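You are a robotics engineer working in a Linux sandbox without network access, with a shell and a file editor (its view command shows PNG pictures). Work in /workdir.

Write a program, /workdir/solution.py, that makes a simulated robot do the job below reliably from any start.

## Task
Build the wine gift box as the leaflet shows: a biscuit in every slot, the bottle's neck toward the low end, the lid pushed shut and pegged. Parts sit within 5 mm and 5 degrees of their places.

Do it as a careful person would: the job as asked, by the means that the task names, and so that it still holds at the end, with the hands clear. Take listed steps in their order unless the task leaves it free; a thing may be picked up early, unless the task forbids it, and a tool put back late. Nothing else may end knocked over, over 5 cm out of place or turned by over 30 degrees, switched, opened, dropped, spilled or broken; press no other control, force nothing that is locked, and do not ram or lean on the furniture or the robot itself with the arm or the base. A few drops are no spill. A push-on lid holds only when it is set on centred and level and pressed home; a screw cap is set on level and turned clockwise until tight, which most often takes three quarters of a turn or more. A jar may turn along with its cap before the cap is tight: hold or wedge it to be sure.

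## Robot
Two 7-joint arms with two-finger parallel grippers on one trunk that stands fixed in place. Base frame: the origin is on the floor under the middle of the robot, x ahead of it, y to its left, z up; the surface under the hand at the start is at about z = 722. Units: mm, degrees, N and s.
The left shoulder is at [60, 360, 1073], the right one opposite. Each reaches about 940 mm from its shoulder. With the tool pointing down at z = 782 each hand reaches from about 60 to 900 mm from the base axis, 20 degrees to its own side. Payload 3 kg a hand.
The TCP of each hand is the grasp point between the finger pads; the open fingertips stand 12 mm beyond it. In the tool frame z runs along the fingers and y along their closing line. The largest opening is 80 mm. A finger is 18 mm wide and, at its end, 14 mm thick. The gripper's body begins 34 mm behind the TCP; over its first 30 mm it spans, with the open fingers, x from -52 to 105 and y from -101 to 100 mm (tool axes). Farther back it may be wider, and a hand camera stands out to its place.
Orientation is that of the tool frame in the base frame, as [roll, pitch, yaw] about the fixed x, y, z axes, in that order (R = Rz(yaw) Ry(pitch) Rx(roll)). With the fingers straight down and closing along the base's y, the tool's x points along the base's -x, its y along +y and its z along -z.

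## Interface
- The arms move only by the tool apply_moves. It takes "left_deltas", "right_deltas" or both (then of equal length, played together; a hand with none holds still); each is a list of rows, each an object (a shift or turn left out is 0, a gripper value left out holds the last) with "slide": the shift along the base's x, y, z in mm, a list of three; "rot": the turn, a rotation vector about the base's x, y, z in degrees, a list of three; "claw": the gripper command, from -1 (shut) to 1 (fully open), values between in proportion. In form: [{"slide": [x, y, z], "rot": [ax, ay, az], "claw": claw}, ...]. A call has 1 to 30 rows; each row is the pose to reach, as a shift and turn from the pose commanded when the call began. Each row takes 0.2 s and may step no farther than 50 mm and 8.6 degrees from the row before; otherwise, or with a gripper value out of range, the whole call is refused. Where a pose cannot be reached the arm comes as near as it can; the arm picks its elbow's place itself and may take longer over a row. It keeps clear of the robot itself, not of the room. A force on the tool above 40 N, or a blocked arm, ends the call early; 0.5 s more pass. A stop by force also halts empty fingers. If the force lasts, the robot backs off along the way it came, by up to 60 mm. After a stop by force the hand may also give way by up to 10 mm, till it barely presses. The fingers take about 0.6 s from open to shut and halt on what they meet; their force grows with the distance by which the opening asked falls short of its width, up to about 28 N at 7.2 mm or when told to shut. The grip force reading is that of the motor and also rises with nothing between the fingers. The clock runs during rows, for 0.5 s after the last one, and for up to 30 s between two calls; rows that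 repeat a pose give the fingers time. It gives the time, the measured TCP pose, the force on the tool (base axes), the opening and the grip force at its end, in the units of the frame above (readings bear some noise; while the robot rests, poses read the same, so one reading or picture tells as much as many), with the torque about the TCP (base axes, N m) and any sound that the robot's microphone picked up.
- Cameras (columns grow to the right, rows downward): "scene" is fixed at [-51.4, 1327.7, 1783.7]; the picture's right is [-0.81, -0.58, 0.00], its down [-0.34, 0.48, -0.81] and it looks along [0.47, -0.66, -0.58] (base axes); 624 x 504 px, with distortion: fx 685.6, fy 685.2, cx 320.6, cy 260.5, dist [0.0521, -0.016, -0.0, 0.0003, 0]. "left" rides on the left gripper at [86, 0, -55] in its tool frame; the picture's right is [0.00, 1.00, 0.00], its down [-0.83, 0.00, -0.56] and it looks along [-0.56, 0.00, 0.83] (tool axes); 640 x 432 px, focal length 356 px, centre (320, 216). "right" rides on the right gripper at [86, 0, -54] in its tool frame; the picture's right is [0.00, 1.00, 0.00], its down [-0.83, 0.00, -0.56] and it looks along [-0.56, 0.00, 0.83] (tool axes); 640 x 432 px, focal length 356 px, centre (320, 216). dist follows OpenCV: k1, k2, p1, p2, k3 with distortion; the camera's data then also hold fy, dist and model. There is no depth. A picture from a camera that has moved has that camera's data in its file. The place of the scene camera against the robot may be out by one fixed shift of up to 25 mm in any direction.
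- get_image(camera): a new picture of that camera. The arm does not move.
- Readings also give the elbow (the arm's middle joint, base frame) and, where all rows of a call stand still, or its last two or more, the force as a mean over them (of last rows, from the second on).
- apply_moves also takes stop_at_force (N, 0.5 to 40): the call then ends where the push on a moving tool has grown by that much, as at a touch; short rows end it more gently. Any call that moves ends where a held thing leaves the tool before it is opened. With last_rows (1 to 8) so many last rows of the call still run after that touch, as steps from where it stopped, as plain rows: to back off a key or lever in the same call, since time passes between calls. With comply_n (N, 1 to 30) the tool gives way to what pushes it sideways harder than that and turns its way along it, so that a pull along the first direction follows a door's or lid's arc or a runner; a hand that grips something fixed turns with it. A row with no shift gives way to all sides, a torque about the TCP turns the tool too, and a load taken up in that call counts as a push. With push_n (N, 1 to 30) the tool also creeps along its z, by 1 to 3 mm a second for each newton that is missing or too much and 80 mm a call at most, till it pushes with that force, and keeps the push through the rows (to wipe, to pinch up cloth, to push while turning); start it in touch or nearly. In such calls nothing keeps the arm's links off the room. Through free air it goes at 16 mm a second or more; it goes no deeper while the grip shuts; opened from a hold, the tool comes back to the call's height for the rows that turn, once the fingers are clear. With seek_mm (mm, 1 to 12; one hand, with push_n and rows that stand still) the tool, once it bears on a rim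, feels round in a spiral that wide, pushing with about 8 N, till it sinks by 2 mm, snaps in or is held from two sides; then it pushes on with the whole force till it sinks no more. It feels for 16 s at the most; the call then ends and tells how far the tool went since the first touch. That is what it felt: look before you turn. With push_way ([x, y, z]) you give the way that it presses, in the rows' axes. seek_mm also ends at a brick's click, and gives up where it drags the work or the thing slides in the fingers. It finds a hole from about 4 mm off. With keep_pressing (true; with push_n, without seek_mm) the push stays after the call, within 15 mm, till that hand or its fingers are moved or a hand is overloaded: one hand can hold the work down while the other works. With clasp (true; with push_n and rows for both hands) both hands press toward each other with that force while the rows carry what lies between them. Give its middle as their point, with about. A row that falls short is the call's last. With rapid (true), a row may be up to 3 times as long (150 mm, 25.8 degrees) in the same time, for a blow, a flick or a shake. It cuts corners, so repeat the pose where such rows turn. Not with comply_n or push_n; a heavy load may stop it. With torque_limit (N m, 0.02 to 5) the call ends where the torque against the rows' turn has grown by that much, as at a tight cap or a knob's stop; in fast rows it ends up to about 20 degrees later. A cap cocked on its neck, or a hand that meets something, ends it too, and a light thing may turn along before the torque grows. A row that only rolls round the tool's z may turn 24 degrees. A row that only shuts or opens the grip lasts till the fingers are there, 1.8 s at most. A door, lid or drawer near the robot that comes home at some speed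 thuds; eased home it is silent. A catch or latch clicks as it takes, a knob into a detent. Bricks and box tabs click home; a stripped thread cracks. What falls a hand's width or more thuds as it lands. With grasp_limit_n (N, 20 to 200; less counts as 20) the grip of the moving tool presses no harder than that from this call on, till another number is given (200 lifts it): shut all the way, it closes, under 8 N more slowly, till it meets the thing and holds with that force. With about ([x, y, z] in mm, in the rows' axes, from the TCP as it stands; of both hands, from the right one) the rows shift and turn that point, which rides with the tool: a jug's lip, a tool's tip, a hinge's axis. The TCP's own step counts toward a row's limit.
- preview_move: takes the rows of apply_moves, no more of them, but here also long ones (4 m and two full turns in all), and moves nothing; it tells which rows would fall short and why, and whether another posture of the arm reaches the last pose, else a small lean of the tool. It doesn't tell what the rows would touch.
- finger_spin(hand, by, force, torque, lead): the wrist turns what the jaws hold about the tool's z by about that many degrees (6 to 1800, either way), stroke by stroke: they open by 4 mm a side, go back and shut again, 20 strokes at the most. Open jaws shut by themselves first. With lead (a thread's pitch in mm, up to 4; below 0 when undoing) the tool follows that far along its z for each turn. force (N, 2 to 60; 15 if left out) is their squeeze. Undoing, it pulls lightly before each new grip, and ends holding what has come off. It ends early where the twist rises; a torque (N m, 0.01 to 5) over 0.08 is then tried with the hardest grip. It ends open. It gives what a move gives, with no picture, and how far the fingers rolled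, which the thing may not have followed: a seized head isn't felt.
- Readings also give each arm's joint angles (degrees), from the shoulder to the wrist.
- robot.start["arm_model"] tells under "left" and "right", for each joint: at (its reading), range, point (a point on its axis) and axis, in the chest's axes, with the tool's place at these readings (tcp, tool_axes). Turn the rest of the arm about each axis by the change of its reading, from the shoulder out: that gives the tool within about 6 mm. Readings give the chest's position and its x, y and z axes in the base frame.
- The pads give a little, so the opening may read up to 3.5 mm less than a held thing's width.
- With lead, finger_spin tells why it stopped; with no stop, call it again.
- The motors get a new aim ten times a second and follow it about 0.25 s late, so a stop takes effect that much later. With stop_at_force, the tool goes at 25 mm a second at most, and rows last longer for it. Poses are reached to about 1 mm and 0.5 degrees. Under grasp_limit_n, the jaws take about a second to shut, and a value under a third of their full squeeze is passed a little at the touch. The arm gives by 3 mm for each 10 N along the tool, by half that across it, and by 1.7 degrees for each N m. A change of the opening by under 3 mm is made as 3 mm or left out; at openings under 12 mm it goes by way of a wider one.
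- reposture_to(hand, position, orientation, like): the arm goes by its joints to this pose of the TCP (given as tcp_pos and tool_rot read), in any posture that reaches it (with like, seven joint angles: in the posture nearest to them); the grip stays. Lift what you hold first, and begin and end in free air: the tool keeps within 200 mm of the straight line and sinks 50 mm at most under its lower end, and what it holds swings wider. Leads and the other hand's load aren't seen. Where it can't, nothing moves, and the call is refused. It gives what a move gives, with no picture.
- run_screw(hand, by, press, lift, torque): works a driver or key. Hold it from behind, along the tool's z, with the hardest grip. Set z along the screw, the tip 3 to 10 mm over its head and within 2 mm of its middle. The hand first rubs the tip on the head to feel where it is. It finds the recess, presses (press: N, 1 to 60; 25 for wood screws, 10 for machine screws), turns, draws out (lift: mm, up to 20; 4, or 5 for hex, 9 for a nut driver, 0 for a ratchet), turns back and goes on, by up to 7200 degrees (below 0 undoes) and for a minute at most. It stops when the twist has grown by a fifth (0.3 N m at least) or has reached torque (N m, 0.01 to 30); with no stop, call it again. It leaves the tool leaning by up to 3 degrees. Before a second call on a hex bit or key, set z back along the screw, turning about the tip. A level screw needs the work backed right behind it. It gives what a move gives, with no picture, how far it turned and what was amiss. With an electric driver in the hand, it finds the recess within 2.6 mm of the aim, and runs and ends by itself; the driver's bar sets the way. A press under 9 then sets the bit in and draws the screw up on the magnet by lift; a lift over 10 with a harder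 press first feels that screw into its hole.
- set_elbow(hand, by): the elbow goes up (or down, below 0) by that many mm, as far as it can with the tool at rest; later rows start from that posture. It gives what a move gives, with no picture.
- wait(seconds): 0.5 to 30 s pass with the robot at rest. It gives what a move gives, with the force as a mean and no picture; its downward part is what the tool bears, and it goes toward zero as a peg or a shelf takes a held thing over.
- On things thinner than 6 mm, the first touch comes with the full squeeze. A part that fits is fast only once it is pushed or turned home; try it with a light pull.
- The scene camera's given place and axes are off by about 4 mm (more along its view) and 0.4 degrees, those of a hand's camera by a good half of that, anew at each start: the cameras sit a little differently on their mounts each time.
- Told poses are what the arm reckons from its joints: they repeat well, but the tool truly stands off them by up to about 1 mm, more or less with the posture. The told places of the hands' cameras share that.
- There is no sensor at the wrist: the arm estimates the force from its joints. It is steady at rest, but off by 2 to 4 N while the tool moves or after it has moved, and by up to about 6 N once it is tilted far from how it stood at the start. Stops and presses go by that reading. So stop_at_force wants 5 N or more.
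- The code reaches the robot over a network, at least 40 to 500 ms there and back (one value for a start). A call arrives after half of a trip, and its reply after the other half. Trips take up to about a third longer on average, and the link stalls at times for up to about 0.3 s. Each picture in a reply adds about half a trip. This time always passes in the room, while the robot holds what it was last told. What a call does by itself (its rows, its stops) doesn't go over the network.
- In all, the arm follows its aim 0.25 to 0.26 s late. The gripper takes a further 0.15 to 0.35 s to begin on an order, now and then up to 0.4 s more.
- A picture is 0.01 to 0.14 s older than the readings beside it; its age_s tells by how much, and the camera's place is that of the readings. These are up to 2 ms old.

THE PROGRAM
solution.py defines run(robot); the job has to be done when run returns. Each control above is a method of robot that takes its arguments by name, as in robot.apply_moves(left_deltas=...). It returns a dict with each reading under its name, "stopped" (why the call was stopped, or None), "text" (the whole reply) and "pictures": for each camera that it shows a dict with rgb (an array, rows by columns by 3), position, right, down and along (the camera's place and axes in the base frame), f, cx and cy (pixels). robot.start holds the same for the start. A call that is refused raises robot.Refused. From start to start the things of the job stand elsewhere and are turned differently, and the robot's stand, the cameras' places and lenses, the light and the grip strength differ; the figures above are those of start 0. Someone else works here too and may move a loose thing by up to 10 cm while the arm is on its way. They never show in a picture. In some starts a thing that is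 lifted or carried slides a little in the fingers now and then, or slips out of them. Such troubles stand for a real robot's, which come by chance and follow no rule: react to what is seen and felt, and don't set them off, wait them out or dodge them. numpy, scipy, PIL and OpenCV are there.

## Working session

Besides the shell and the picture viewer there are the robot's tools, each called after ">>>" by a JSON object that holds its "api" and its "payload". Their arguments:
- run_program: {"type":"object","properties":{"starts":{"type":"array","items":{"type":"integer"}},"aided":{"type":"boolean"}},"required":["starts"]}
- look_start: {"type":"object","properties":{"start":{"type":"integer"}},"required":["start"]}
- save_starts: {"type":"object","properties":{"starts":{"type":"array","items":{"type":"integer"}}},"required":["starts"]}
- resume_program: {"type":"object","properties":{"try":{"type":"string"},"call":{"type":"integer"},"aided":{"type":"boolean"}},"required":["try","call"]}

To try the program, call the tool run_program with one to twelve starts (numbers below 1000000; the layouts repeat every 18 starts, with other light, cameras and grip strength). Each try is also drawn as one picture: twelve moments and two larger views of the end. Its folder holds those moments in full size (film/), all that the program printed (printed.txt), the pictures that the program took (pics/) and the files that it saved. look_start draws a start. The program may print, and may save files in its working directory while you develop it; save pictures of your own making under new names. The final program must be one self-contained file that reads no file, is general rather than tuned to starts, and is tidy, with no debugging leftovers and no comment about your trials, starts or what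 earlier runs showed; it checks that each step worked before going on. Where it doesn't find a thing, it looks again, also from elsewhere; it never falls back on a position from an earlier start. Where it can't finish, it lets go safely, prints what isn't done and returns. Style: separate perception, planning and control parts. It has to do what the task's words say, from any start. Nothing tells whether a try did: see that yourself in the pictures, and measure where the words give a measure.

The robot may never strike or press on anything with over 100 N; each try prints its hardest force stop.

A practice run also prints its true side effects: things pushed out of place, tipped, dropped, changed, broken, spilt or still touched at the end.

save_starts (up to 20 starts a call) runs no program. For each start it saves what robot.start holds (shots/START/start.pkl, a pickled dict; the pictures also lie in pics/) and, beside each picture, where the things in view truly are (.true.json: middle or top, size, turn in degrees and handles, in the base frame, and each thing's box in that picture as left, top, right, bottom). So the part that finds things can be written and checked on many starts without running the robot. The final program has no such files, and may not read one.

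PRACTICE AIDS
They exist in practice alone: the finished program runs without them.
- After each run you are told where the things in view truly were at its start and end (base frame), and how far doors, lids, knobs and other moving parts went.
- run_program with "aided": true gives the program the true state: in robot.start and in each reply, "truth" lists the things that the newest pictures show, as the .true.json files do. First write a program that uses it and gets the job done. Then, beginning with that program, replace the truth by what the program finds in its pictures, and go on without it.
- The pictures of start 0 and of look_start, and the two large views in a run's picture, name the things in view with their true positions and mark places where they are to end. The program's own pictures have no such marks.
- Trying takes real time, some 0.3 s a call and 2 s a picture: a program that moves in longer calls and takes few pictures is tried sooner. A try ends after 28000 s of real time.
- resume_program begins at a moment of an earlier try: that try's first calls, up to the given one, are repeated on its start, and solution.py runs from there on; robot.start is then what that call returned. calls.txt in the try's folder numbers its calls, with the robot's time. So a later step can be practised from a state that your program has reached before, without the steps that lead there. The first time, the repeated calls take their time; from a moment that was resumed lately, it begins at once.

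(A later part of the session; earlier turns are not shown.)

```bash
cd /workdir; cat src/d_plan.py
```

```text
# ======================================================================================
# Planning: the kit, where each part belongs, and how a hand gets there
# ======================================================================================

TABLE_Z = 722.0
DOWN = pose(roll=180, yaw=180)
WRIST_YAWS = (-190.0, 100.0)
LEANS = (0, -12, 12, -25, 25, -33, 33, 42)
SHOULDERS = {"left": np.array([60.0, 360.0, 1073.0]), "right": np.array([60.0, -360.0, 1073.0])}
ARM_LENGTH, WRIST_BEHIND, WRIST_ASIDE = 713.0, 207.0, 88.0
SHELF_ROWS = (480, 550, 620, 690)       # on the table, along the board's y
LOWEST_IN_BOX = 59.5            # the tool's height when the hand's body is just over the rim
LID_X, LID_STARTED = 7.7, 118.0     # its place when shut, and how deep the right hand feeds it


def tool_pose(x=0.0, y=0.0, z=0.0, yaw=0.0, lean=0.0):
    """Fingers down; at yaw 0 the camera is on the robot's side, and a positive lean raises it."""
    return pose(x, y, z, pitch=lean, yaw=yaw) @ DOWN


def tool_yaw(tool):
    """The yaw that the tool would have if it swung straight down, counted round the middle of the wrist's range."""
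    twist = 2 * np.arctan2(*Rotation.from_matrix((tool @ DOWN)[:3, :3]).as_quat()[2:])
    return wrapped(np.degrees(twist) - np.mean(WRIST_YAWS)) + np.mean(WRIST_YAWS)


def within_reach(arm, tool):
    """Whether the wrist is near enough to the shoulder, and within its range of turning."""
    shoulder = place(inv(tool), SHOULDERS[arm])
    stretch = np.hypot(shoulder[2] + WRIST_BEHIND, norm(shoulder[:2]) - WRIST_ASIDE)
    return stretch < ARM_LENGTH and WRIST_YAWS[0] < tool_yaw(tool) < WRIST_YAWS[1]


def leaned(grip, lean, back=5.0):
    """A grip turned about a point of the pads this far behind the fingertips, which come no lower than before."""
    rise = back * np.cos(np.radians(lean)) + 9 * abs(np.sin(np.radians(lean))) - back
    return moved(grip @ pose(z=12 - back, pitch=lean) @ pose(z=back - 12), rise * Z)


def viewpoint(mount, target, bearing, elevation, distance):
    """The tool's pose from which its camera looks along the bearing and down at a point."""
    tool = tool_pose(yaw=bearing, lean=elevation - 61)
    sight = pose(pitch=elevation, yaw=bearing)[:3, 0]
    return moved(tool, target - distance * sight - (tool @ mount)[:3, 3])


def headroom(points, bodies, margin):
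    """How high the points are over the table and over all that stands under them, or within the margin of that."""
    room = points[:, 2].min() - TABLE_Z
    for shape, frame in bodies:
        local = place(inv(frame), points)
        for _, low, high in shape.blocks:
            over = ((local[:, :2] > low[:2] - margin) & (local[:, :2] < high[:2] + margin)).all(1)
            if over.any():
                room = min(room, local[over, 2].min() - high[2])
    return room


def is_free(arm, tool, hull, bodies, margin):
    """Whether the arm reaches a pose in which the hull, given in the tool's frame, touches nothing."""
    return within_reach(arm, tool) and headroom(place(tool, hull), bodies, margin) > 0.8


def crossing(start, goal):
    """Poses from one to the other that keep the wrist within its range."""
    if abs(tool_yaw(goal) - tool_yaw(start)) < 150:
        return [start, goal]
    return [start, tool_pose(*(start[:3, 3] + goal[:3, 3]) / 2, (tool_yaw(start) + tool_yaw(goal)) / 2), goal]


def route(hull, start, goal, bodies, clearance):
    """Poses that lead up, across and down, so that the hull, given in the tool's frame, passes over all bodies."""
    across = crossing(at_height(start, 0), at_height(goal, 0))
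    height = 0.0
    for first, last in zip(across, across[1:]):
        step = difference(first, last)
        for share in np.linspace(0, 1, 2 + int(norm(step[:3]) / 16 + norm(step[3:]) / 5)):
            height = max(height, clearance - headroom(place(moved(first, share * step), hull), bodies, 10.0))
    path = [start, *crossing(*(at_height(end, max(height, end[2, 3])) for end in (start, goal))), goal]
    return [frame for last, frame in zip(path, path[1:]) if norm(difference(last, frame)) > 0.01] or [goal]


@dataclass(eq=False)
class Place:
    """Where a part is put. It meets a rim or slot at each gate, a height over its final one."""
    base: object                # the part that it is put on
    frame: np.ndarray
    gates: tuple = ()
    release: float = 0.0        # the height at which the hand can go no deeper and lets go
    watched: bool = True        # by the other hand's camera, too
    snug: float = 0.0           # the shift across the part that takes up its play
    swing: float = 0.0          # how far the part is turned for each mm that it dodges along itself
    tolerance: float = 4.0


@dataclass
class Stance:
    """One way for a part to rest, and how it then looks and is taken."""
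    shape: Shape
    grips: list = ()            # the tool's poses, in the part's frame
    width: float = 0.0          # between the fingers
    turns: tuple = (0,)         # the turns about z that leave it the same
    upright: np.ndarray = None  # of a fallen part, the frame that it has when it stands
    leeway: tuple = (-5 * Z, -10 * Z)       # shifts of the tool, in its own axes, that still give a grip


@dataclass(eq=False)
class Part:
    name: str
    home: np.ndarray            # its holder, in the board's frame
    stances: list               # standing, and fallen over if it can be stood up again
    seat: Place = None
    clearance: float = 28.0     # kept under it while it is carried
    pace: float = 65.0          # slow enough for it to stay upright if it should slip out
    easing: float = 10.0        # how far the fingers open to let it go
    frame: np.ndarray = None    # where it is thought to be
    fallen: bool = False
    seated: bool = False

    stance = property(lambda self: self.stances[self.fallen])
    shape = property(lambda self: self.stance.shape)
    width = property(lambda self: self.stance.width)
    opening = property(lambda self: min(self.width + (14 if self.width < 12 or self.fallen else 22), 80))
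    letting_go = property(lambda self: self.width + self.easing)

    def alike(self, frame, other):
        """The pose that the part could as well be said to have, and that is turned least from the other."""
        frames = (frame @ pose(yaw=turn) for turn in self.stance.turns)
        return min(frames, key=lambda one: norm(offset(other, one)[3:]))


def flat_stance(shape):
    """A yoke that lies on a broad face is taken across its height, near either end."""
    _, half_thickness, height = shape.hull().max(0)
    upright, grips = pose(y=-height / 2, roll=-90), [tool_pose(x, 0, 13.5 - half_thickness) for x in (-37, 37)]
    return Stance(shape.turned(upright), grips, height, upright=upright, leeway=(4 * X, -4 * X, -3 * Z))


class Kit:
    """The parts, in the leaflet's order, and what is known of them."""

    def __init__(self):
        both = (0, 180)
        self.board = Part("board", pose(), [Stance(BOARD)])
        self.bottom = box = Part("bottom", pose(75, 0, BOTTOM_THICKNESS, yaw=-90), [Stance(BOTTOM, turns=both)])
        slots = [(SIDE_SLOT_X, SIDE_Y, 180), (END_X, 0, 90), (SIDE_SLOT_X, -SIDE_Y, 0),
                 (-SIDE_SLOT_X, SIDE_Y, 180), (-END_X, 0, 90), (-SIDE_SLOT_X, -SIDE_Y, 180)]
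        stances = [Stance(BISCUIT, [tool_pose(z=15)], 4, both),
                   Stance(FALLEN_BISCUIT, [tool_pose(z=11.3)], 56, both, pose(0, 0, 0, -90, 0, 90), (5 * X, -2.5 * X))]
        self.biscuits = [
            Part(f"biscuit {k + 1}", pose(-50, 34 * k - 55, 15.2), stances,
                 Place(box, pose(x, y, -1, yaw=yaw), (SLOT_DEPTH,), watched=False), clearance=9, pace=45)
            for k, (x, y, yaw) in enumerate(slots)]
        self.sides = [
            Part(name, pose(0, home), [Stance(SIDE, [tool_pose(0, -1.25, 80)], 17.5)],
                 Place(box, seat, (BISCUIT_Z,), snug=-1.1, swing=0.4, tolerance=7), clearance=38)
            for name, home, seat in (("far side", 250.3, pose(0, SIDE_Y, yaw=180)),
                                     ("near side", 195.3, pose(0, -SIDE_Y)))]
        self.ends = [
            Part(name, pose(75 * way, 308), [Stance(shape, [tool_pose(z=height)], 15, both)],
                 Place(box, pose(END_X * way, yaw=90), (RIM_Z, BISCUIT_Z)))
            for name, shape, way, height in (("tall end", TALL_END, -1, 84), ("low end", LOW_END, 1, 68))]
        self.yokes = [
            Part(name, pose(75 * way, 365), [Stance(shape, [tool_pose(x, 0, height)], 9, both)],
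                 Place(box, pose(YOKE_X * way, yaw=90), (RIM_Z, RIM_Z - EAR_Z), LOWEST_IN_BOX - height))
            for name, shape, way, x, height in (("body yoke", BODY_YOKE, -1, -33, 41),
                                                ("neck yoke", NECK_YOKE, 1, -28, 57))]
        for yoke in self.yokes:
            yoke.stances.append(flat_stance(yoke.shape))
        self.bottle = Part("bottle", pose(0, -215, 35), [Stance(BOTTLE, [tool_pose(-42, 0, 8)], 57)],
                           Place(box, pose(1.5, 0, 40.4), (78,), 34), easing=2.5)
        self.lid = Part("lid", pose(0, -335, 14), [Stance(LID, [tool_pose(66, 0, 21)], 18)],
                        Place(box, pose(LID_X, 0, GROOVE_Z[0])))
        stances = [Stance(PEG, [tool_pose(z=31)], 15.8, (0, -30, 30, -60, 60, -90, 90, -120, -150, 180)),
                   Stance(FALLEN_PEG, [tool_pose(z=5.6)], 15.8, upright=pose(PEG_HEAD, pitch=-90))]
        self.peg = Part("peg", pose(*PEG_HOLE, RACK_HEIGHT - PIN_LENGTH), stances,
                        Place(box, pose(END_X, 0, GROOVE_Z[0] + 6 - PIN_LENGTH, yaw=90), (PIN_LENGTH,)), clearance=14)
        self.peg_holder = Place(self.board, self.peg.home, (PIN_LENGTH,), watched=False)
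        self.lid_started = Place(box, pose(HALF_LENGTH + LID_HALF_LENGTH - LID_STARTED, 0, GROOVE_Z[0]), tolerance=25)
        self.plates = [*self.sides, *self.ends, *self.yokes]
        self.order = [*self.biscuits, *self.plates, self.bottle, self.lid, self.peg]
        self.parts = [self.board, self.bottom, *self.order]

    def as_delivered(self):
        """The board with all parts in their holders, as one shape."""
        return Group([(part.shape, part.home) for part in self.parts if part is not self.peg], np.eye(4))

    def lay_out(self, board):
        for part in self.parts[:-1]:
            part.frame = board @ part.home

    def joined(self, base):
        """A part and all that is seated on it."""
        return [base] + [part for part in self.order if part.seated and part.seat.base is base]

    def assembly(self, base, firm=False):
        """A part with all that is seated on it as one shape, and the bodies that are left.

        The firm shape of the box leaves out all that can creep along it.
        """
        members = [base, *self.ends, *self.sides] if firm else self.joined(base)
        shapes = [part.shape.lengthwise() if firm and part in self.sides else part.shape for part in members]
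        return Group(zip(shapes, (part.frame for part in members)), base.frame), self.bodies(*members)

    def relocate(self, base, frame):
        change = frame @ inv(base.frame)
        for part in self.joined(base):
            part.frame = change @ part.frame

    def bodies(self, *without):
        return [(part.shape, part.frame) for part in self.parts if part not in without and part.frame is not None]

    def surfaces(self):
        """The heights of the table, the board, and the rack and bottom on it."""
        board = self.board.frame[2, 3]
        return board - BOARD_THICKNESS, board, board + (RACK_HEIGHT + BOTTOM_THICKNESS) / 2

    def resting_poses(self, views, whole, shape, middle, others):
        """The likely poses round a point of a whole that rests on this shape, on a surface or on the low holders."""
        return [guess for z in (*self.surfaces(), self.board.frame[2, 3] + HOLDER_HEIGHT - 2)
                for guess in candidates(views, whole, np.r_[middle[:2], z + shape.foot], 140, 2.5, 20)
                if -4 < headroom(place(guess, shape.hull()), others, -2.5) < 20]

    def walls(self, x, z):
        """The points of the far and the near side's inner faces at this place along the box, in the box's frame."""
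        return [place(inv(self.bottom.frame) @ side.frame, (x * side.seat.frame[0, 0], 7.5, z)) for side in self.sides]

    def target(self, part, where, rise=0.0):
        """The part's pose at a height over its place; between the sides it is centred on them as they stand."""
        frame = moved(where.frame, rise * Z)
        if where is part.seat and part in (*self.ends, *self.yokes):
            far, near = self.walls(frame[0, 3], np.clip(rise + EAR_Z, 0, RIM_Z))
            frame[1, 3] = (far[1] + near[1]) / 2
            if part in self.yokes:
                frame = pose((far[0] + near[0]) / 2, *frame[1:3, 3], yaw=np.degrees(np.arctan2(*(far - near)[1::-1])))
        return where.base.frame @ frame

    def misfit(self, part, where):
        """The shift and turn by which a part is off its place."""
        goal = self.target(part, where)
        return offset(goal, part.alike(part.frame, goal))

    def in_place(self, part, where):
        shift, turn = np.split(self.misfit(part, where), 2)
        return norm(shift) < where.tolerance and norm(turn[:2] if part is self.peg else turn) < 4.5

    def heights(self, part, where):
        """How high over its place each end of the part's foot is."""
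        reach = min(part.shape.hull()[:, 0].max(), SIDE_SLOT_X)
        return place(inv(self.target(part, where)) @ part.frame, [reach * X, -reach * X])[:, 2]

    def settle(self, part, where):
        """Notes that a part is in its place. Once seated, only a side has room to stand elsewhere along the box."""
        part.seated = where is part.seat
        free = (part in self.sides, 0, 0, 0, 0, 0) if part.seated else (1, 1, 0, 0, 0, 1)
        part.frame = self.target(part, where) @ nudge(self.misfit(part, where) * free)

    def flush(self, way):
        """Notes that the sides, with the yokes in them, stand out no longer at the tall end (-1) or the low end (1)."""
        for side, wall in zip(self.sides, self.walls(0, 0)):
            side.frame = moved(side.frame, -way * max(way * wall[0], 0) * self.bottom.frame[:3, 0])
        for yoke in self.yokes:
            if yoke.seated:
                self.settle(yoke, yoke.seat)

    def shelf(self, part, resting):
        """Where a part that was taken from a resting pose is set down for the time being."""
        frame = inv(self.board.frame) @ resting
        if part in self.plates:
            rows = [pose(-45, y, -BOARD_THICKNESS, yaw=180 * round(heading(frame) / 180)) for y in SHELF_ROWS]
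            taken = place(inv(self.board.frame), [other[:3, 3] for _, other in self.bodies(part)])
            frame = max(rows, key=lambda row: (np.abs(taken - row[:3, 3])[:, :2] > (165, 45)).any(1).all())
        elif part is self.peg:
            frame = pose(-130, 10, part.shape.foot, yaw=heading(frame))
        return Place(self.board, frame, watched=False, tolerance=15)

    def perches(self, part):
        """Places on top of the sides where a fallen part can be stood up: only so high can the hand lie level."""
        height = RIM_Z + part.stances[0].shape.foot
        return [Place(side, pose(x, -1, height, yaw=yaw) @ inv(part.stance.upright), watched=False)
                for side, x, yaw in product(self.sides, (-40, 40, -122, 122), (0, 90, 180, 270))]

    def grips(self, arm, part, places, *without):
        """The grips with which the hand touches nothing else, here or at one of the places, the best first.

        Each comes with its place and with the part's pose, named so that the grip is the same at the place.
        The last ones are off the best spot, or leave it to the sense of touch whether there is room.
        """
        taking, leaving = hand_shape(part.opening).hull(), hand_shape(part.letting_go).hull()
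        bodies, turns, margin = self.bodies(part, *without), part.stance.turns, -0.5 if part is self.bottle else 1.5
        slacks, flips = (0,) if part.fallen else (0, 3), (0, 180) if len(turns) == 1 else (0,)
        options = product((0 * Z, *part.stance.leeway), slacks, LEANS, part.stance.grips, turns, flips)
        for shift, slack, lean, square, turn, flip in options:
            grip = leaned(square @ pose(yaw=flip), lean, 10 if part.fallen else 5) @ pose(*shift)
            if is_free(arm, moved(part.frame @ pose(yaw=turn) @ grip, slack * Z), taking, bodies, 1.5):
                for where, spin in product(places, turns):
                    goal = moved(where.base.frame @ where.frame, (where.release + slack) * Z)
                    if is_free(arm, goal @ pose(yaw=spin) @ grip, leaving, bodies, margin):
                        yield where, part.frame @ pose(yaw=turn - spin), pose(yaw=spin) @ grip

    def hindrances(self, arm, part, where):
        """The loose parts that have to be set aside, and can be, before the hand has room to take this part there."""
        places = self.perches(part) if part.fallen else [where]
        if any(self.grips(arm, part, places)):
            return []
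        loose = [other for other in self.plates if other is not part and not other.seated]
        needed, margin = place(moved(part.frame, 3 * Z), part.shape.hull(3)), 40
        for _, frame, grip in islice(self.grips(arm, part, places, *loose), 1):
            frames = [frame] if part.fallen else [frame, self.target(part, where, where.release)]
            needed, margin = np.concatenate([place(one @ grip, hand_shape(part.opening).hull()) for one in frames]), 2
        return [other for other in loose if headroom(needed, [(other.shape, other.frame)], margin) < 0.8
                and any(self.grips("left", other, [self.shelf(other, other.frame)]))]

    def drags(self, part):
        """The poses and shifts that draw a fallen part under the fingertips till it lies flat and can be taken."""
        others, perches = self.bodies(part), self.perches(part)
        outline, hand = part.shape.hull(3), hand_shape(2).hull()
        flat = at_height(levelled(part.frame), place(part.frame, outline)[:, 2].min() + part.shape.foot)
        spots = place(part.frame, [np.r_[(low + high)[:2] / 2, high[2]] for _, low, high in part.shape.blocks])
        for length, bearing in product((12, 20, 30, 45, 60), range(0, 360, 30)):
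            shift = length * flat[:3, :3] @ pose(yaw=bearing)[:3, 0]
            passed = [moved(part.frame, share * shift) for share in np.arange(length, 0, -6) / length]
            goal = moved(flat, shift)
            reached = (replace(part, frame=moved(goal, 2 * way)) for way in (X, -X, Y, -Y))
            if (offset(self.board.frame, goal)[0] > -BOARD_HALF_WIDTH       # the table's edge is near on that side
                    and all(headroom(place(frame, outline), others, 0) > -2.5 for frame in (goal, *passed))
                    and all(any(self.grips("left", drawn, perches, part)) for drawn in reached)):
                for lean, spot, yaw in product(LEANS[:5], spots[::-1], (0, -30, 30, -60, 60, -90, 90, -135, -180)):
                    tool = leaned(tool_pose(*(spot + 12 * Z), yaw), lean, 0)
                    if all(is_free("left", frame, hand, others, 1.5) for frame in (tool, moved(tool, shift))):
                        yield tool, shift

    def peg_in_the_way(self):
        """Whether the peg stands so near the bottom that it hinders the work or is shut in by the finished box."""
        finished = deepcopy(self)
        finished.bottom.frame = moved(self.bottom.frame, self.pull())
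        finished.parts = [finished.board, *finished.sides, finished.peg]
        for side in finished.sides:
            side.frame = finished.target(side, side.seat)
        beside = np.abs(place(inv(self.bottom.frame), self.peg.frame[:3, 3])[:2]) - (HALF_LENGTH, HALF_WIDTH)
        return beside.max() < 50 or not any(finished.grips("left", finished.peg, [finished.peg.seat]))

    def pull(self):
        """The shift that brings the bottom up to the biscuit rack, where the arm reaches all its slots."""
        return self.board.frame[:3, 0] * (52.5 - place(inv(self.board.frame), self.bottom.frame[:3, 3])[0])
```

```bash
cd /workdir; cat src/e_hand.py src/f_eyes.py
```

```text
# ======================================================================================
# Control: one hand
# ======================================================================================

ROW_TIME, ROWS_PER_CALL = 0.2, 30
LAG_NOISE = np.array([0.8, 0.8, 1.2, 0.25, 0.25, 0.25])
ALONG_PADS = np.array([1, 0, 1, 0, 1, 0])       # the shifts and the turn that a part can make between the pads


class Trouble(Exception):
    """The job cannot go on."""


class Mishap(Trouble):
    """A step went wrong in a way that another try may mend."""


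class Hand:
    """Moves one hand. It keeps the pose that it has commanded, tool, and the one that the arm reports, actual."""

    def __init__(self, robot, name):
        self.robot, self.name = robot, name
        self.load = None            # the part in the fingers
        self.hold = np.eye(4)       # its pose in the tool's frame
        self.taken_from = None      # its pose before that
        self.reading = robot.start
        self.tool = self.actual
        self.mount = inv(self.tool) @ camera_pose(robot.start["pictures"][name])

    def note(self, reply):
        self.reading = {**self.reading, **reply}
        if self.load:
            self.load.frame = self.actual @ self.hold

    @property
    def actual(self):
        return pose(*self.reading[self.name + "_tcp_pos"], *self.reading[self.name + "_tool_rot"])

    @property
    def eased(self):
        """The commanded pose, shifted as far as the hand is held off it."""
        lag = difference(self.tool, self.actual)[:3]
        return moved(self.tool, lag - np.clip(lag, -0.6, 0.6))

    @property
    def gap(self):
        return self.reading[self.name + "_finger_gap"]

    def hull(self, gap=0.0):
        """Points on the hand and on its load, in the tool's frame."""
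        points = hand_shape(max(gap, self.gap)).hull()
        return np.r_[points, place(self.hold, self.load.shape.hull())] if self.load else points

    def rows(self, frames):
        rows, turn = [], np.zeros(3)
        for frame in frames:
            shift, rot = np.split(difference(self.tool, frame), 2)
            turn = min((rot, rot - 360 * unit(rot)), key=lambda option: norm(option - turn))
            rows.append({"slide": shift.tolist(), "rot": turn.tolist()})
        return rows

    def reaches(self, goals):
        """Whether the arm can follow these poses, with a little to spare."""
        rows = self.rows([moved(goal, 4 * X) for goal in goals])
        return "fall short" not in self.robot.preview_move(**{self.name + "_deltas": rows})["text"]

    def play(self, frames, gap=None, **options):
        """Runs one call through these poses; returns whether the hand got to the last."""
        rows = self.rows(frames)
        if gap is not None:
            rows[0]["claw"] = float(np.clip(gap / 40 - 1, -1, 1))
        self.note(self.robot.apply_moves(**{self.name + "_deltas": rows}, **options))
        text, step = self.reading["text"], difference(self.tool, frames[-1])
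        arrived = not self.reading["stopped"] and "out of reach" not in text
        if arrived:
            self.tool = frames[-1]
        elif "row's line" in text and norm(step[3:]) < 0.5:
            way = unit(step[:3])
            self.tool = moved(self.tool, way * (difference(self.tool, self.actual)[:3] @ way))
        else:
            self.tool = self.actual
        trace(self, rows, options)  #D
        if self.load and self.gap < max(0.4 * self.load.width, self.load.width - 6):
            part, self.load = self.load, None
            part.frame = levelled(part.frame)
            raise Mishap(f"the {part.name} slipped out of the fingers")
        return arrived

    def follow(self, goals, speed=200.0, turn=40.0, rest=0, gap=None, **options):
        """Moves through the poses on straight lines; returns whether the hand got to the last."""
        path = [self.tool]
        for goal in goals:
            start = path[-1]
            step = difference(start, goal)
            count = int(np.ceil(max(norm(step[:3]) / speed, norm(step[3:]) / turn, 1e-3) / ROW_TIME))
            paces = np.r_[0.3, 0.7, np.ones(count - 2), 0.7, 0.3] if count > 2 else np.ones(count)
            path += [moved(start, share * step) for share in np.cumsum(paces) / paces.sum()]
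        path += path[-1:] * rest
        return all(self.play(path[first:first + ROWS_PER_CALL], gap if first == 1 else None, **options)
                   for first in range(1, len(path), ROWS_PER_CALL))

    def move(self, *goals, **options):
        """Moves through free air."""
        if not self.follow(goals, **options):
            raise Mishap(f"the {self.name} hand was stopped: {self.reading['stopped'] or 'out of reach'}")
        lag = difference(self.tool, self.actual)
        self.tool = moved(self.tool, lag - np.clip(lag, -LAG_NOISE, LAG_NOISE))

    def rise(self, height, speed=70.0):
        self.move(moved(self.tool, height * Z), speed=speed, rest=1)

    def touch(self, goal, speed, force, via=()):
        """Moves slowly till the force is met; returns how far the hand stays short of the goal."""
        way = unit(difference(self.tool, goal)[:3])
        self.follow([*via, goal], speed=speed, turn=8.0, stop_at_force=force)
        return difference(self.actual, goal)[:3] @ way

    def steer(self, point, goal):
        """Shifts the hand till, by the readings, a point that rides with the tool is at the goal."""
        for _ in range(4):
            miss = goal - place(self.actual, point)
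            if norm(miss) < 0.45:
                break
            self.move(moved(self.tool, miss), speed=20, rest=2)

    def open(self, gap):
        self.load = None
        self.play([self.tool], gap)

    def close_on(self, part, grip):
        """Shuts the fingers, which centre a part between their pads; returns whether they hold it."""
        any(self.play([self.tool], 0.0) for _ in range(3))
        self.play([self.tool] * 2)
        if -3.6 <= self.gap - part.width <= 1.5 and self.gap > 0.45 * part.width:
            self.load, self.taken_from = part, part.frame
            self.hold = nudge(offset(self.actual, part.frame @ grip) * ALONG_PADS) @ inv(grip)
        return self.load is part

    def picture(self):
        self.note(self.robot.get_image(camera=self.name))
        return self.reading["pictures"][self.name]


# ======================================================================================
# Control: both arms, and looking with their cameras
# ======================================================================================

RESTS = {"left": tool_pose(480, 420, 1000), "right": tool_pose(480, -300, 1000, yaw=30)}
OVERVIEWS = [tool_pose(x, y, 1030, lean=12) for x, y in ((640, 450), (640, 30), (640, 240), (590, -110), (640, 680))]
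MOUTH_VIEWS = [tool_pose(55, 0, 140, 0, -10), tool_pose(90, -50, 140, 90, -10)]     # in the box's frame
END_VIEWS = [tool_pose(114, 0, 135, 180), tool_pose(150, -10, 135, 125)]
CALIBRATION_VIEWS = [(0, 70, 230), (0, 56, 170), (0, 35, 200), (45, 60, 190), (85, 60, 190), (85, 80, 200),
                     (-45, 60, 190), (-90, 40, 200), (-90, 65, 190), (-150, 75, 220)]


class Arms:
    """Moves the hands over the kit and keeps what is known of the kit up to date."""

    def __init__(self, robot):
        self.left, self.right = Hand(robot, "left"), Hand(robot, "right")
        self.kit = Kit()

    def path(self, hand, start, goal, gap=0.0):
        clearance = hand.load.clearance if hand.load else 14.0
        return route(hand.hull(gap), start, goal, self.kit.bodies(hand.load), clearance)

    def travel(self, hand, goal, gap=None):
        pace = dict(speed=hand.load.pace, turn=25) if hand.load else {}
        hand.move(*self.path(hand, hand.tool, goal, gap or 0.0), gap=gap, rest=2, **pace)

    def retire(self, hand):
        if norm(difference(hand.tool, RESTS[hand.name])) > 10:
            self.travel(hand, RESTS[hand.name])

    def face(self, hand, target, bearing, elevation, distance):
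        """Turns a camera on a point; returns whether the arm reaches so far."""
        goal = viewpoint(hand.mount, target, bearing, elevation, distance)
        goal = moved(goal, Z * max(0, 15 - headroom(place(goal, hand.hull(80)), self.kit.bodies(hand.load), 10)))
        if not (within_reach(hand.name, goal) and hand.reaches(self.path(hand, hand.tool, goal))):
            return False
        self.travel(hand, goal, gap=None if hand.load else 80)
        return True

    def look(self, hand):
        picture = hand.picture()
        keep(self, hand, picture)  #D
        hands = [(hand_shape(each.gap, margin=2), each.actual) for each in (self.left, self.right)]
        return View(picture, hand.actual, hand.mount, hands)

    def look_round(self, target, distance):
        """Pictures of a point by the left camera, from one side after another."""
        bearing = np.degrees(np.arctan2(*(target - SHOULDERS["left"])[1::-1]))
        for turn, elevations in ((0, (65, 45)), (50, (60, 45)), (-50, (60, 45)), (90, (75,)), (-90, (75,))):
            if any(self.face(self.left, target, bearing + turn, elevation, distance) for elevation in elevations):
                yield self.look(self.left)

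    def survey(self):
        """Finds the board, the bottom and the peg, and calibrates the left camera on the bottom."""
        kit, hand = self.kit, self.left
        self.retire(self.right)
        views, delivered = [], kit.as_delivered()
        for goal in OVERVIEWS:
            hand.move(at_height(hand.tool, max(hand.tool[2, 3], 1000)), goal, rest=2)
            views.append(self.look(hand))
            if len(views) > 1:
                middle = np.array([650, 150, TABLE_Z + BOARD_THICKNESS])
                guesses = candidates(views, delivered, middle, 400, 5, 2, tops_only=True)
                fit = best_fit(views, delivered, guesses, (10, 10, 10, 0, 0, 2))
                show("kit", fit)  #D
                if fit.good(0.45, 200):
                    break
        else:
            raise Trouble("the parts board was not found")
        kit.lay_out(fit.frame)
        if not self.refit(kit.bottom, views, (8, 8, 6, 0, 0, 3)):
            self.find(kit.bottom)
        views += self.calibrate()
        for view in views:
            view.mount = hand.mount
        bottom = kit.bottom.frame
        kit.lay_out(fit_shape(views, delivered, fit.frame, (10, 10, 10, 0, 0, 1)).frame)
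        kit.bottom.frame = bottom
        log("board", v6(kit.board.frame), "bottom", v6(bottom), "mount", v6(hand.mount))  #D
        self.find_peg(views)
        self.calibrate_right()

    def calibrate(self):
        bottom, hand = self.kit.bottom, self.left
        middle = bottom.frame[:3, 3] - 20 * X
        views = [self.look(hand) for angles in CALIBRATION_VIEWS if self.face(hand, middle, *angles)]
        for spread in ((10, 10, 10, 0.6, 0.6, 2), (2, 2, 2, 0.3, 0.3, 0.5)):
            fits = [fit_shape([view], BOTTOM, bottom.frame, spread, self.kit.bodies(bottom)) for view in views]
            fits = [fit for fit in fits if fit.good(0.6, 30)]
            if len(fits) < 5:
                raise Trouble("the bottom was not seen well enough")
            hand.mount, bottom.frame = calibrate(hand.mount, fits)
            for view in views:
                view.mount = hand.mount
        for fit in fits: show("cal", fit, bottom.frame)  #D
        return views

    def calibrate_right(self):
        """Finds the right camera's mount from a picture of the bottom."""
        hand, bottom = self.right, self.kit.bottom
        self.retire(self.left)
        for bearing, elevation in ((55, 45), (35, 55), (75, 45)):
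            if self.face(hand, bottom.frame[:3, 3], bearing, elevation, 260):
                view = self.look(hand)
                if self.register(view, bottom, 10):
                    hand.mount = view.mount
                    return self.retire(hand)
        raise Trouble("the right camera does not see the bottom")

    def refit(self, part, views, spread, support=0.45, firm=False):
        """Fits a part, with all that is seated on it, near where it is thought to be; returns whether it is there."""
        whole, others = self.kit.assembly(part, firm)
        fit = fit_shape(views, whole, part.frame, spread, others)
        show(part.name, fit, part.frame); truth(part.name.split()[-1])  #D
        if fit.good(support):
            self.kit.relocate(part, fit.frame)
        return fit.good(support)

    def recognise(self, base, view):
        """Fits the bottom or the board to one view, farther off as well if it is not seen clearly near by."""
        near, far = (5, 5, 1.5, 0, 0, 2), (25, 25, 1.5, 0, 0, 6)
        return any(self.refit(base, [view], *terms) for terms in ((near, 0.6), (far, 0.6), (near, 0.45)))

    def refit_sides(self, views, along=3.0):
        for side in self.kit.sides:
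            self.refit(side, views, (along, 1, 0.5, 1.5, 0.2, 0.5))

    def register(self, view, base, spread, firm=False):
        """Corrects a view's camera so that it sees the base where that is thought to be."""
        whole, others = self.kit.assembly(base, firm)
        fit = fit_shape([view], whole, base.frame, (spread, spread, spread, 0.6, 0.6, 0.6), others)
        show("register", fit, base.frame)  #D
        if fit.good(0.4, 25):
            view.mount = inv(view.tool) @ base.frame @ inv(fit.frame) @ view.camera
        return fit.good(0.4, 25)

    def search(self, views, part, middle, hints):
        """For each of a part's stances its best fit round a point, or at one of the hinted poses."""
        kit = self.kit
        whole, others = kit.assembly(part)
        if part in kit.biscuits:
            surfaces = [*kit.surfaces(), *(hint[2, 3] - BISCUIT.foot for hint in hints)]
            known = [other.frame for other in kit.biscuits if other is not part]
            return biscuit_fits(views, middle, surfaces, known, others)
        resting = kit.resting_poses(views, whole, part.shape, middle, others)
        leaning = [hint @ pose(roll=roll) for hint in hints for roll in (0, -11, 11)]
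        fits = [max(best_fit(views, whole, resting, (4, 4, 4, 3, 2, 4), others),
                    best_fit(views, whole, leaning, (6, 6, 4, 6, 3, 3), others), key=merit)]
        for flat in (stance.shape for stance in part.stances[1:]):
            resting = kit.resting_poses(views, flat, flat, middle, others)
            lying = best_fit(views, flat, resting, (4, 4, 5, 14, 8, 4), others)
            propped = [moved(lying.frame, rise * Z) @ pose(roll=roll) for rise in (0, 8) for roll in (-20, 20, 40)]
            fits.append(max(lying, best_fit(views, flat, propped, (4, 6, 6, 12, 6, 4), others), key=merit))
        return fits

    def find(self, part, hints=()):
        """Looks for a part that is not where it was thought to be: round there, and then round each hinted pose."""
        kit, hints = self.kit, [part.frame, *hints]
        self.retire(self.right)
        if part is kit.peg:
            return self.find_peg([], hints)
        part.fallen = False
        for middle in (hint[:3, 3] for hint in hints):
            views = []
            for view in self.look_round(np.r_[middle[:2], kit.surfaces()[2]], 290):
                views.append(view)
                fits = self.search(views, part, middle, hints) if len(views) > 1 else [Fit(part.frame)]
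                for fit in fits * (len(views) > 1): show("find " + part.name, fit)  #D
                if len(views) > 1: truth(part.name.split()[-1])  #D
                fit = max(fits, key=merit)
                if fit.good(0.6, 16) or fit.good(0.35 if part is kit.bottom else 0.5, 150):
                    part.fallen = fit is not fits[0]
                    return kit.relocate(part, part.alike(fit.frame, part.frame))
        raise Trouble(f"the {part.name} was not found")

    def red_places(self, views):
        """The points where these views, and then new overviews, show something of the peg's colour."""
        kit, hand = self.kit, self.left
        for goal in [None, *OVERVIEWS]:
            if goal is not None:
                self.travel(hand, goal, gap=80)
                views = [self.look(hand)]
            spots = [spot for view in views for spot in red_spots(view, kit.board.frame[2, 3] + PEG_HEAD)
                     if not view.hidden(spot[None], [(BOTTLE, kit.bottle.frame)])[0]]
            while spots:
                spot = max(spots, key=lambda one: sum(norm(one - other) < 20 for other in spots))
                yield np.median([other for other in spots if norm(spot - other) < 20], axis=0)
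                spots = [other for other in spots if norm(spot - other) >= 20]

    def find_peg(self, views, hints=()):
        """Looks for the peg under each hinted pose and then wherever its colour shows; measures it from near by."""
        kit, peg = self.kit, self.kit.peg
        others, points = kit.bodies(peg), [hint[:3, 3] for hint in hints]
        under = [point - headroom(point[None], others, 0) * Z for point in points]
        surfaces = [*kit.surfaces(), *(point[2] for point in (*points, *under))]
        for middle in chain(under, self.red_places(views)):
            standing, lying = peg_fits(list(islice(self.look_round(middle, 170), 2)), middle, surfaces, others)
            show("peg", standing); show("peg lying", lying); truth("peg")  #D
            fit = max(standing, lying, key=merit)
            if fit.good(0.55, 12):
                peg.frame, peg.fallen = fit.frame, fit is lying
                return
        raise Trouble("the peg was not found")

    def see_box(self, tools):
        """Measures the box and its sides from these poses of the left hand, in the box's frame; returns the views."""
        kit, hand = self.kit, self.left
        goals, views = [kit.bottom.frame @ tool for tool in tools], []
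        for goal in sorted(goals, key=lambda tool: norm(difference(hand.tool, tool))):
            self.travel(hand, goal, gap=80)
            views.append(self.look(hand))
        (whole, others), near = kit.assembly(kit.bottom), (6, 5, 1.5, 0, 0, 2)
        along = [kit.bottom.frame @ pose(x) for x in range(-40, 41, 20)]
        dragged = best_fit(views, whole, along, (12, *near[1:]), others)
        if dragged.good() and merit(dragged) > 1.25 * merit(fit_shape(views, whole, kit.bottom.frame, near, others)):
            show("DRAGGED", dragged, kit.bottom.frame)  #D
            kit.relocate(kit.bottom, dragged.frame)
        if not self.refit(kit.bottom, views, near, firm=True):
            self.find(kit.bottom)
        views = [view for view in views if self.register(view, kit.bottom, 2, firm=True)]
        self.refit_sides(views, along=6)
        return views

    def see_lid(self):
        """Measures the lid at the mouth of its grooves, or part of the way in."""
        kit, lid = self.kit, self.kit.lid
        views, tilted = self.see_box(MOUTH_VIEWS), [lid.frame @ pose(pitch=pitch) for pitch in (0, -4, 4, -8)]
        fit = track(views, LID, lid.frame, (5, 5, 5, 1, 1.5, 1.5), tilted, (12, 6, 10, 1, 3, 2), kit.bodies(lid),
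                    pose(-LID_HALF_LENGTH, 0, 6))
        show("lid", fit, lid.frame); truth("lid"); log("   lid in box", offset(kit.target(lid, lid.seat), fit.frame))  #D
        if not fit.good(0.45):
            raise Mishap("the lid is not seen")
        lid.frame = fit.frame

    def see_shut_lid(self):
        """Measures how far the lid stands out over the low end."""
        kit, lid = self.kit, self.kit.lid
        views = self.see_box(END_VIEWS)
        lid.frame = kit.target(lid, lid.seat) @ pose(kit.misfit(lid, lid.seat)[0])
        if not self.refit(lid, views, (20, 1.5, 0.3, 0, 0, 0.4), 0.35):
            self.see_lid()
        log("   lid in box", offset(kit.target(lid, lid.seat), lid.frame))  #D

    def brace(self, way):
        """Pushes the sides flush with the open left fingers, at the tall end (-1) or the low end (1), and stays."""
        kit, hand = self.kit, self.left
        flush = kit.bottom.frame @ tool_pose(way * (HALF_LENGTH + 9.3), 0, 72, 90 + 90 * way)
        beside = flush @ pose(12)
        self.travel(hand, moved(beside, 40 * Z), gap=80)
        if hand.touch(beside, 25, 12) < 3 and hand.touch(flush, 12, 12) < 1.5:
            kit.flush(way)

    def unbrace(self):
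        self.left.move(self.left.tool @ pose(6), moved(self.left.tool @ pose(6), 45 * Z), speed=50)
```

```bash
cd /workdir; cat src/h_job.py
```

```text
# ======================================================================================
# Control: the job
# ======================================================================================

class Job(Arms):
    def usable_grips(self, hand, part, places):
        """The clear grips with which the arm can take a part to one of the places, the best first."""
        for where, frame, grip in islice(self.kit.grips(hand.name, part, places), 80):
            taking, leaving = frame @ grip, self.kit.target(part, where, where.release) @ grip
            above = [moved(tool, 100 * Z) for tool in (taking, leaving)]
            if hand.reaches([*crossing(hand.tool, above[0])[1:], taking, *crossing(*above), leaving]):
                yield where, frame, grip

    def line_up(self, hand, part, grip):
        """Measures a part from just above its grip; returns whether it is there."""
        for _ in range(3):
            guess = part.frame
            self.travel(hand, guess @ pose(z=35) @ grip, gap=part.opening)
            view = self.look(hand)
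            hand.mount = view.mount = centred_on_fingers(view, hand.gap)
            spread = (5, 5, 1.5, 0, 0, 0 if part.shape is PEG else 3)
            if not (self.refit(part, [view], spread) or self.refit(part, [view.tinted()], spread, 0.6)):
                return False
            if norm(offset(guess, part.frame)) < 3.5:
                break
        return True

    def grasp(self, hand, part, grip):
        """Shuts the fingers on a part; returns whether they hold it."""
        goal, up = part.frame @ grip, part.frame[:3, 2]
        hand.move(moved(goal, 16 * up), speed=80)
        there = hand.touch(goal, 25, 12) < 2
        if there and part.fallen:
            hand.touch(moved(goal, -3 * up), 10, 8)
            hand.move(at_height(hand.tool, hand.actual[2, 3]), speed=20, rest=1)
        if there and hand.close_on(part, grip):
            return True
        hand.open(part.opening)
        hand.move(moved(goal, 40 * up), speed=60)
        return False

    def pick(self, hand, part, places):
        """Takes a part up with a grip that suits one of the places; returns that place."""
        self.retire(self.right if hand is self.left else self.left)
        choice = next(self.usable_grips(hand, part, places), None)
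        if choice is None:
            raise Mishap(f"there is no way to take the {part.name}")
        where, part.frame, grip = choice
        log("grip", part.name, v6(part.frame @ grip @ DOWN), v6(where.base.frame @ where.frame @ grip @ DOWN))  #D
        if not (self.line_up(hand, part, grip) and self.grasp(hand, part, grip)):
            raise Mishap(f"the {part.name} is not where it was thought to be")
        part.seated = False
        hand.rise(25, speed=45)
        return where

    def stand_up(self, hand, part):
        """Stands a fallen part on top of a side, from where it can be taken as usual."""
        Insertion(self, hand, self.pick(hand, part, self.kit.perches(part))).set_down()
        part.frame = part.frame @ part.stance.upright
        self.find(part)
        if part.fallen:
            raise Mishap(f"the {part.name} has fallen over again")

    def empty(self, hand):
        """Sets down what a hand still holds, and lifts it clear."""
        if hand.load:
            Insertion(self, hand, self.kit.shelf(hand.load, hand.taken_from)).set_down()
        else:
            hand.rise(30)

    def put(self, part, where, hand=None, fitting=Insertion):
        """Takes a part to a place. After a mishap it is looked for, and taken again from where it has come to be."""
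        kit, hand = self.kit, hand or self.left
        resting = part.frame
        for attempt in range(8):
            try:
                if attempt:
                    self.empty(hand)
                    if part in kit.biscuits:
                        self.pull_bottom()
                    self.find(part, [resting, kit.target(part, where)])
                    self.make_room(hand, part, where)
                    resting = part.frame
                if part.fallen:
                    self.stand_up(hand, part)
                    resting = part.frame
                if kit.in_place(part, where) or fitting(self, hand, self.pick(hand, part, [where])).run():
                    return kit.settle(part, where)
                say(f"Trying again: the {part.name} is not seen in its place.")
            except Mishap as mishap:
                say(f"Trying again: {mishap}.")
        raise Trouble(f"the {part.name} could not be put in its place")

    def set_aside(self, part):
        self.put(part, self.kit.shelf(part, part.frame))

    def make_room(self, hand, part, where):
        """Sets aside what keeps the hand from a part, which may have been leaning on it."""
        for other in self.kit.hindrances(hand.name, part, where):
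            self.set_aside(other)
            self.find(part)
        if part.fallen and not any(self.usable_grips(hand, part, self.kit.perches(part))):
            self.draw_clear(hand, part)

    def draw_clear(self, hand, part):
        """Presses the shut fingers on a fallen part and draws it to where there is room for them beside it."""
        for tool, shift in islice(self.kit.drags(part), 1):
            log("   drag", v6(tool @ DOWN), shift)  #D
            self.travel(hand, moved(tool, 20 * Z), gap=2)
            hand.touch(moved(tool, -4 * Z), 12, 7)
            pressing = at_height(hand.tool, hand.actual[2, 3] - 1.2)
            hand.follow([pressing, moved(pressing, shift)], speed=12, stop_at_force=15)
            hand.rise(30)
            self.find(part)

    def clear_the_way(self):
        """Puts the peg in its holder if it hinders, and sets the near side down where it leaves room for the hand."""
        kit = self.kit
        if kit.peg_in_the_way():
            self.put(kit.peg, kit.peg_holder)
        self.set_aside(kit.sides[1])

    def pull_bottom(self):
        """Draws the loose bottom near with the open fingers behind its far edge."""
        kit, hand, bottom = self.kit, self.left, self.kit.bottom
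        hook = tool_pose(-12, HALF_WIDTH + 15, 3, 90, -15)
        for _ in range(3):
            if norm(kit.pull()) < 3:
                return
            self.travel(hand, moved(bottom.frame @ hook, 40 * Z), gap=80)
            if self.recognise(bottom, self.look(hand)):
                start, pull = bottom.frame @ hook, kit.pull()
                hand.move(moved(start, 15 * Z), speed=80)
                if hand.touch(start, 25, 12) < 3:
                    hand.touch(moved(start, pull + 6.5 * unit(pull)), 20, 15)
                    kit.relocate(bottom, moved(bottom.frame, pull))
                hand.move(moved(hand.tool, -5 * unit(pull)), moved(hand.tool, 50 * Z - 5 * unit(pull)), speed=80)
            self.face(hand, bottom.frame[:3, 3], 0, 60, 200)
            if not self.recognise(bottom, self.look(hand)):
                self.find(bottom)

    def square_sides(self):
        """Pushes sides that have crept along the box back flush with the bottom; returns whether any had."""
        crept = np.array([wall[0] for wall in self.kit.walls(0, 0)])
        log("   crept", crept)  #D
        ways = [way for way in (-1, 1) if (way * crept).max() > 3]
        for way in ways:
            self.brace(way)
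            self.unbrace()
        return bool(ways)

    def fill(self, part):
        """Puts a part between the sides."""
        self.square_sides()
        self.put(part, part.seat)

    def shut_lid(self):
        """Takes the started lid by its handle with the left hand, which reaches farther, and pushes it home."""
        kit, hand, lid = self.kit, self.left, self.kit.lid
        for attempt in range(5):
            out = kit.misfit(lid, lid.seat)[0]
            if abs(out) < 0.6 + 0.25 * attempt:
                return kit.settle(lid, lid.seat)
            grips = (leaned(tool_pose(22, 0, 21, 180), lean) for lean in (0, 12, 25))
            grip = next((one for one in grips if hand.reaches(self.path(hand, hand.tool, lid.frame @ one))), None)
            if grip is None:
                break
            self.travel(hand, moved(lid.frame @ grip, 35 * Z), gap=lid.opening)
            if self.grasp(hand, lid, grip):
                with suppress(Mishap):
                    hand.touch(moved(hand.tool, -out * kit.bottom.frame[:3, 0]), 25, 12)
                hand.open(lid.opening)
                hand.rise(40)
            self.see_shut_lid()
            if attempt == 0 and self.square_sides():
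                self.see_shut_lid()
        raise Trouble("the lid does not shut")

    def inspect(self):
        """Checks that the parts which show from above are still in their places on the finished box."""
        kit = self.kit
        views = list(islice(self.look_round(kit.lid.frame[:3, 3], 290), 3))
        for part in (*kit.sides, kit.ends[0], kit.lid, kit.peg):
            spread = (5, 3, 2, 1, 1, 0 if part is kit.peg else 1)
            if not (self.refit(part, views, spread, 0.3) and kit.in_place(part, part.seat)):
                raise Trouble(f"the {part.name} is not seen in its place on the finished box")

    def steps(self):
        kit = self.kit
        return [("survey", self.survey), ("clear", self.clear_the_way), ("pull", self.pull_bottom),
                *((part.name, partial(self.put, part, part.seat)) for part in (*kit.biscuits, *kit.sides)),
                *((part.name, partial(self.fill, part)) for part in (*kit.ends, *kit.yokes, kit.bottle)),
                ("start lid", partial(self.put, kit.lid, kit.lid_started, self.right, LidFeed)),
                ("shut lid", self.shut_lid), ("peg", partial(self.put, kit.peg, kit.peg.seat)),
                ("last check", self.inspect)]

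    def perform(self, step):
        """Does a step, anew if a hand is stopped on the way."""
        for _ in range(2):
            try:
                return step()
            except Mishap as mishap:
                say(f"Trying again: {mishap}.")
                self.stand_clear()
        step()

    def stand_clear(self):
        for hand in (self.left, self.right):
            with suppress(Trouble, hand.robot.Refused):
                if hand.load:
                    self.empty(hand)
                self.retire(hand)


def run(robot):
    job = Job(robot)
    steps = job.steps()
    try:
        while steps:
            job.perform(steps[0][1])
            del steps[0]
        say("The box is built.")
    except (Trouble, robot.Refused) as trouble:
        say(f"Stopped: {trouble}. Not done: {', '.join(name for name, _ in steps)}.")
    job.stand_clear()
```

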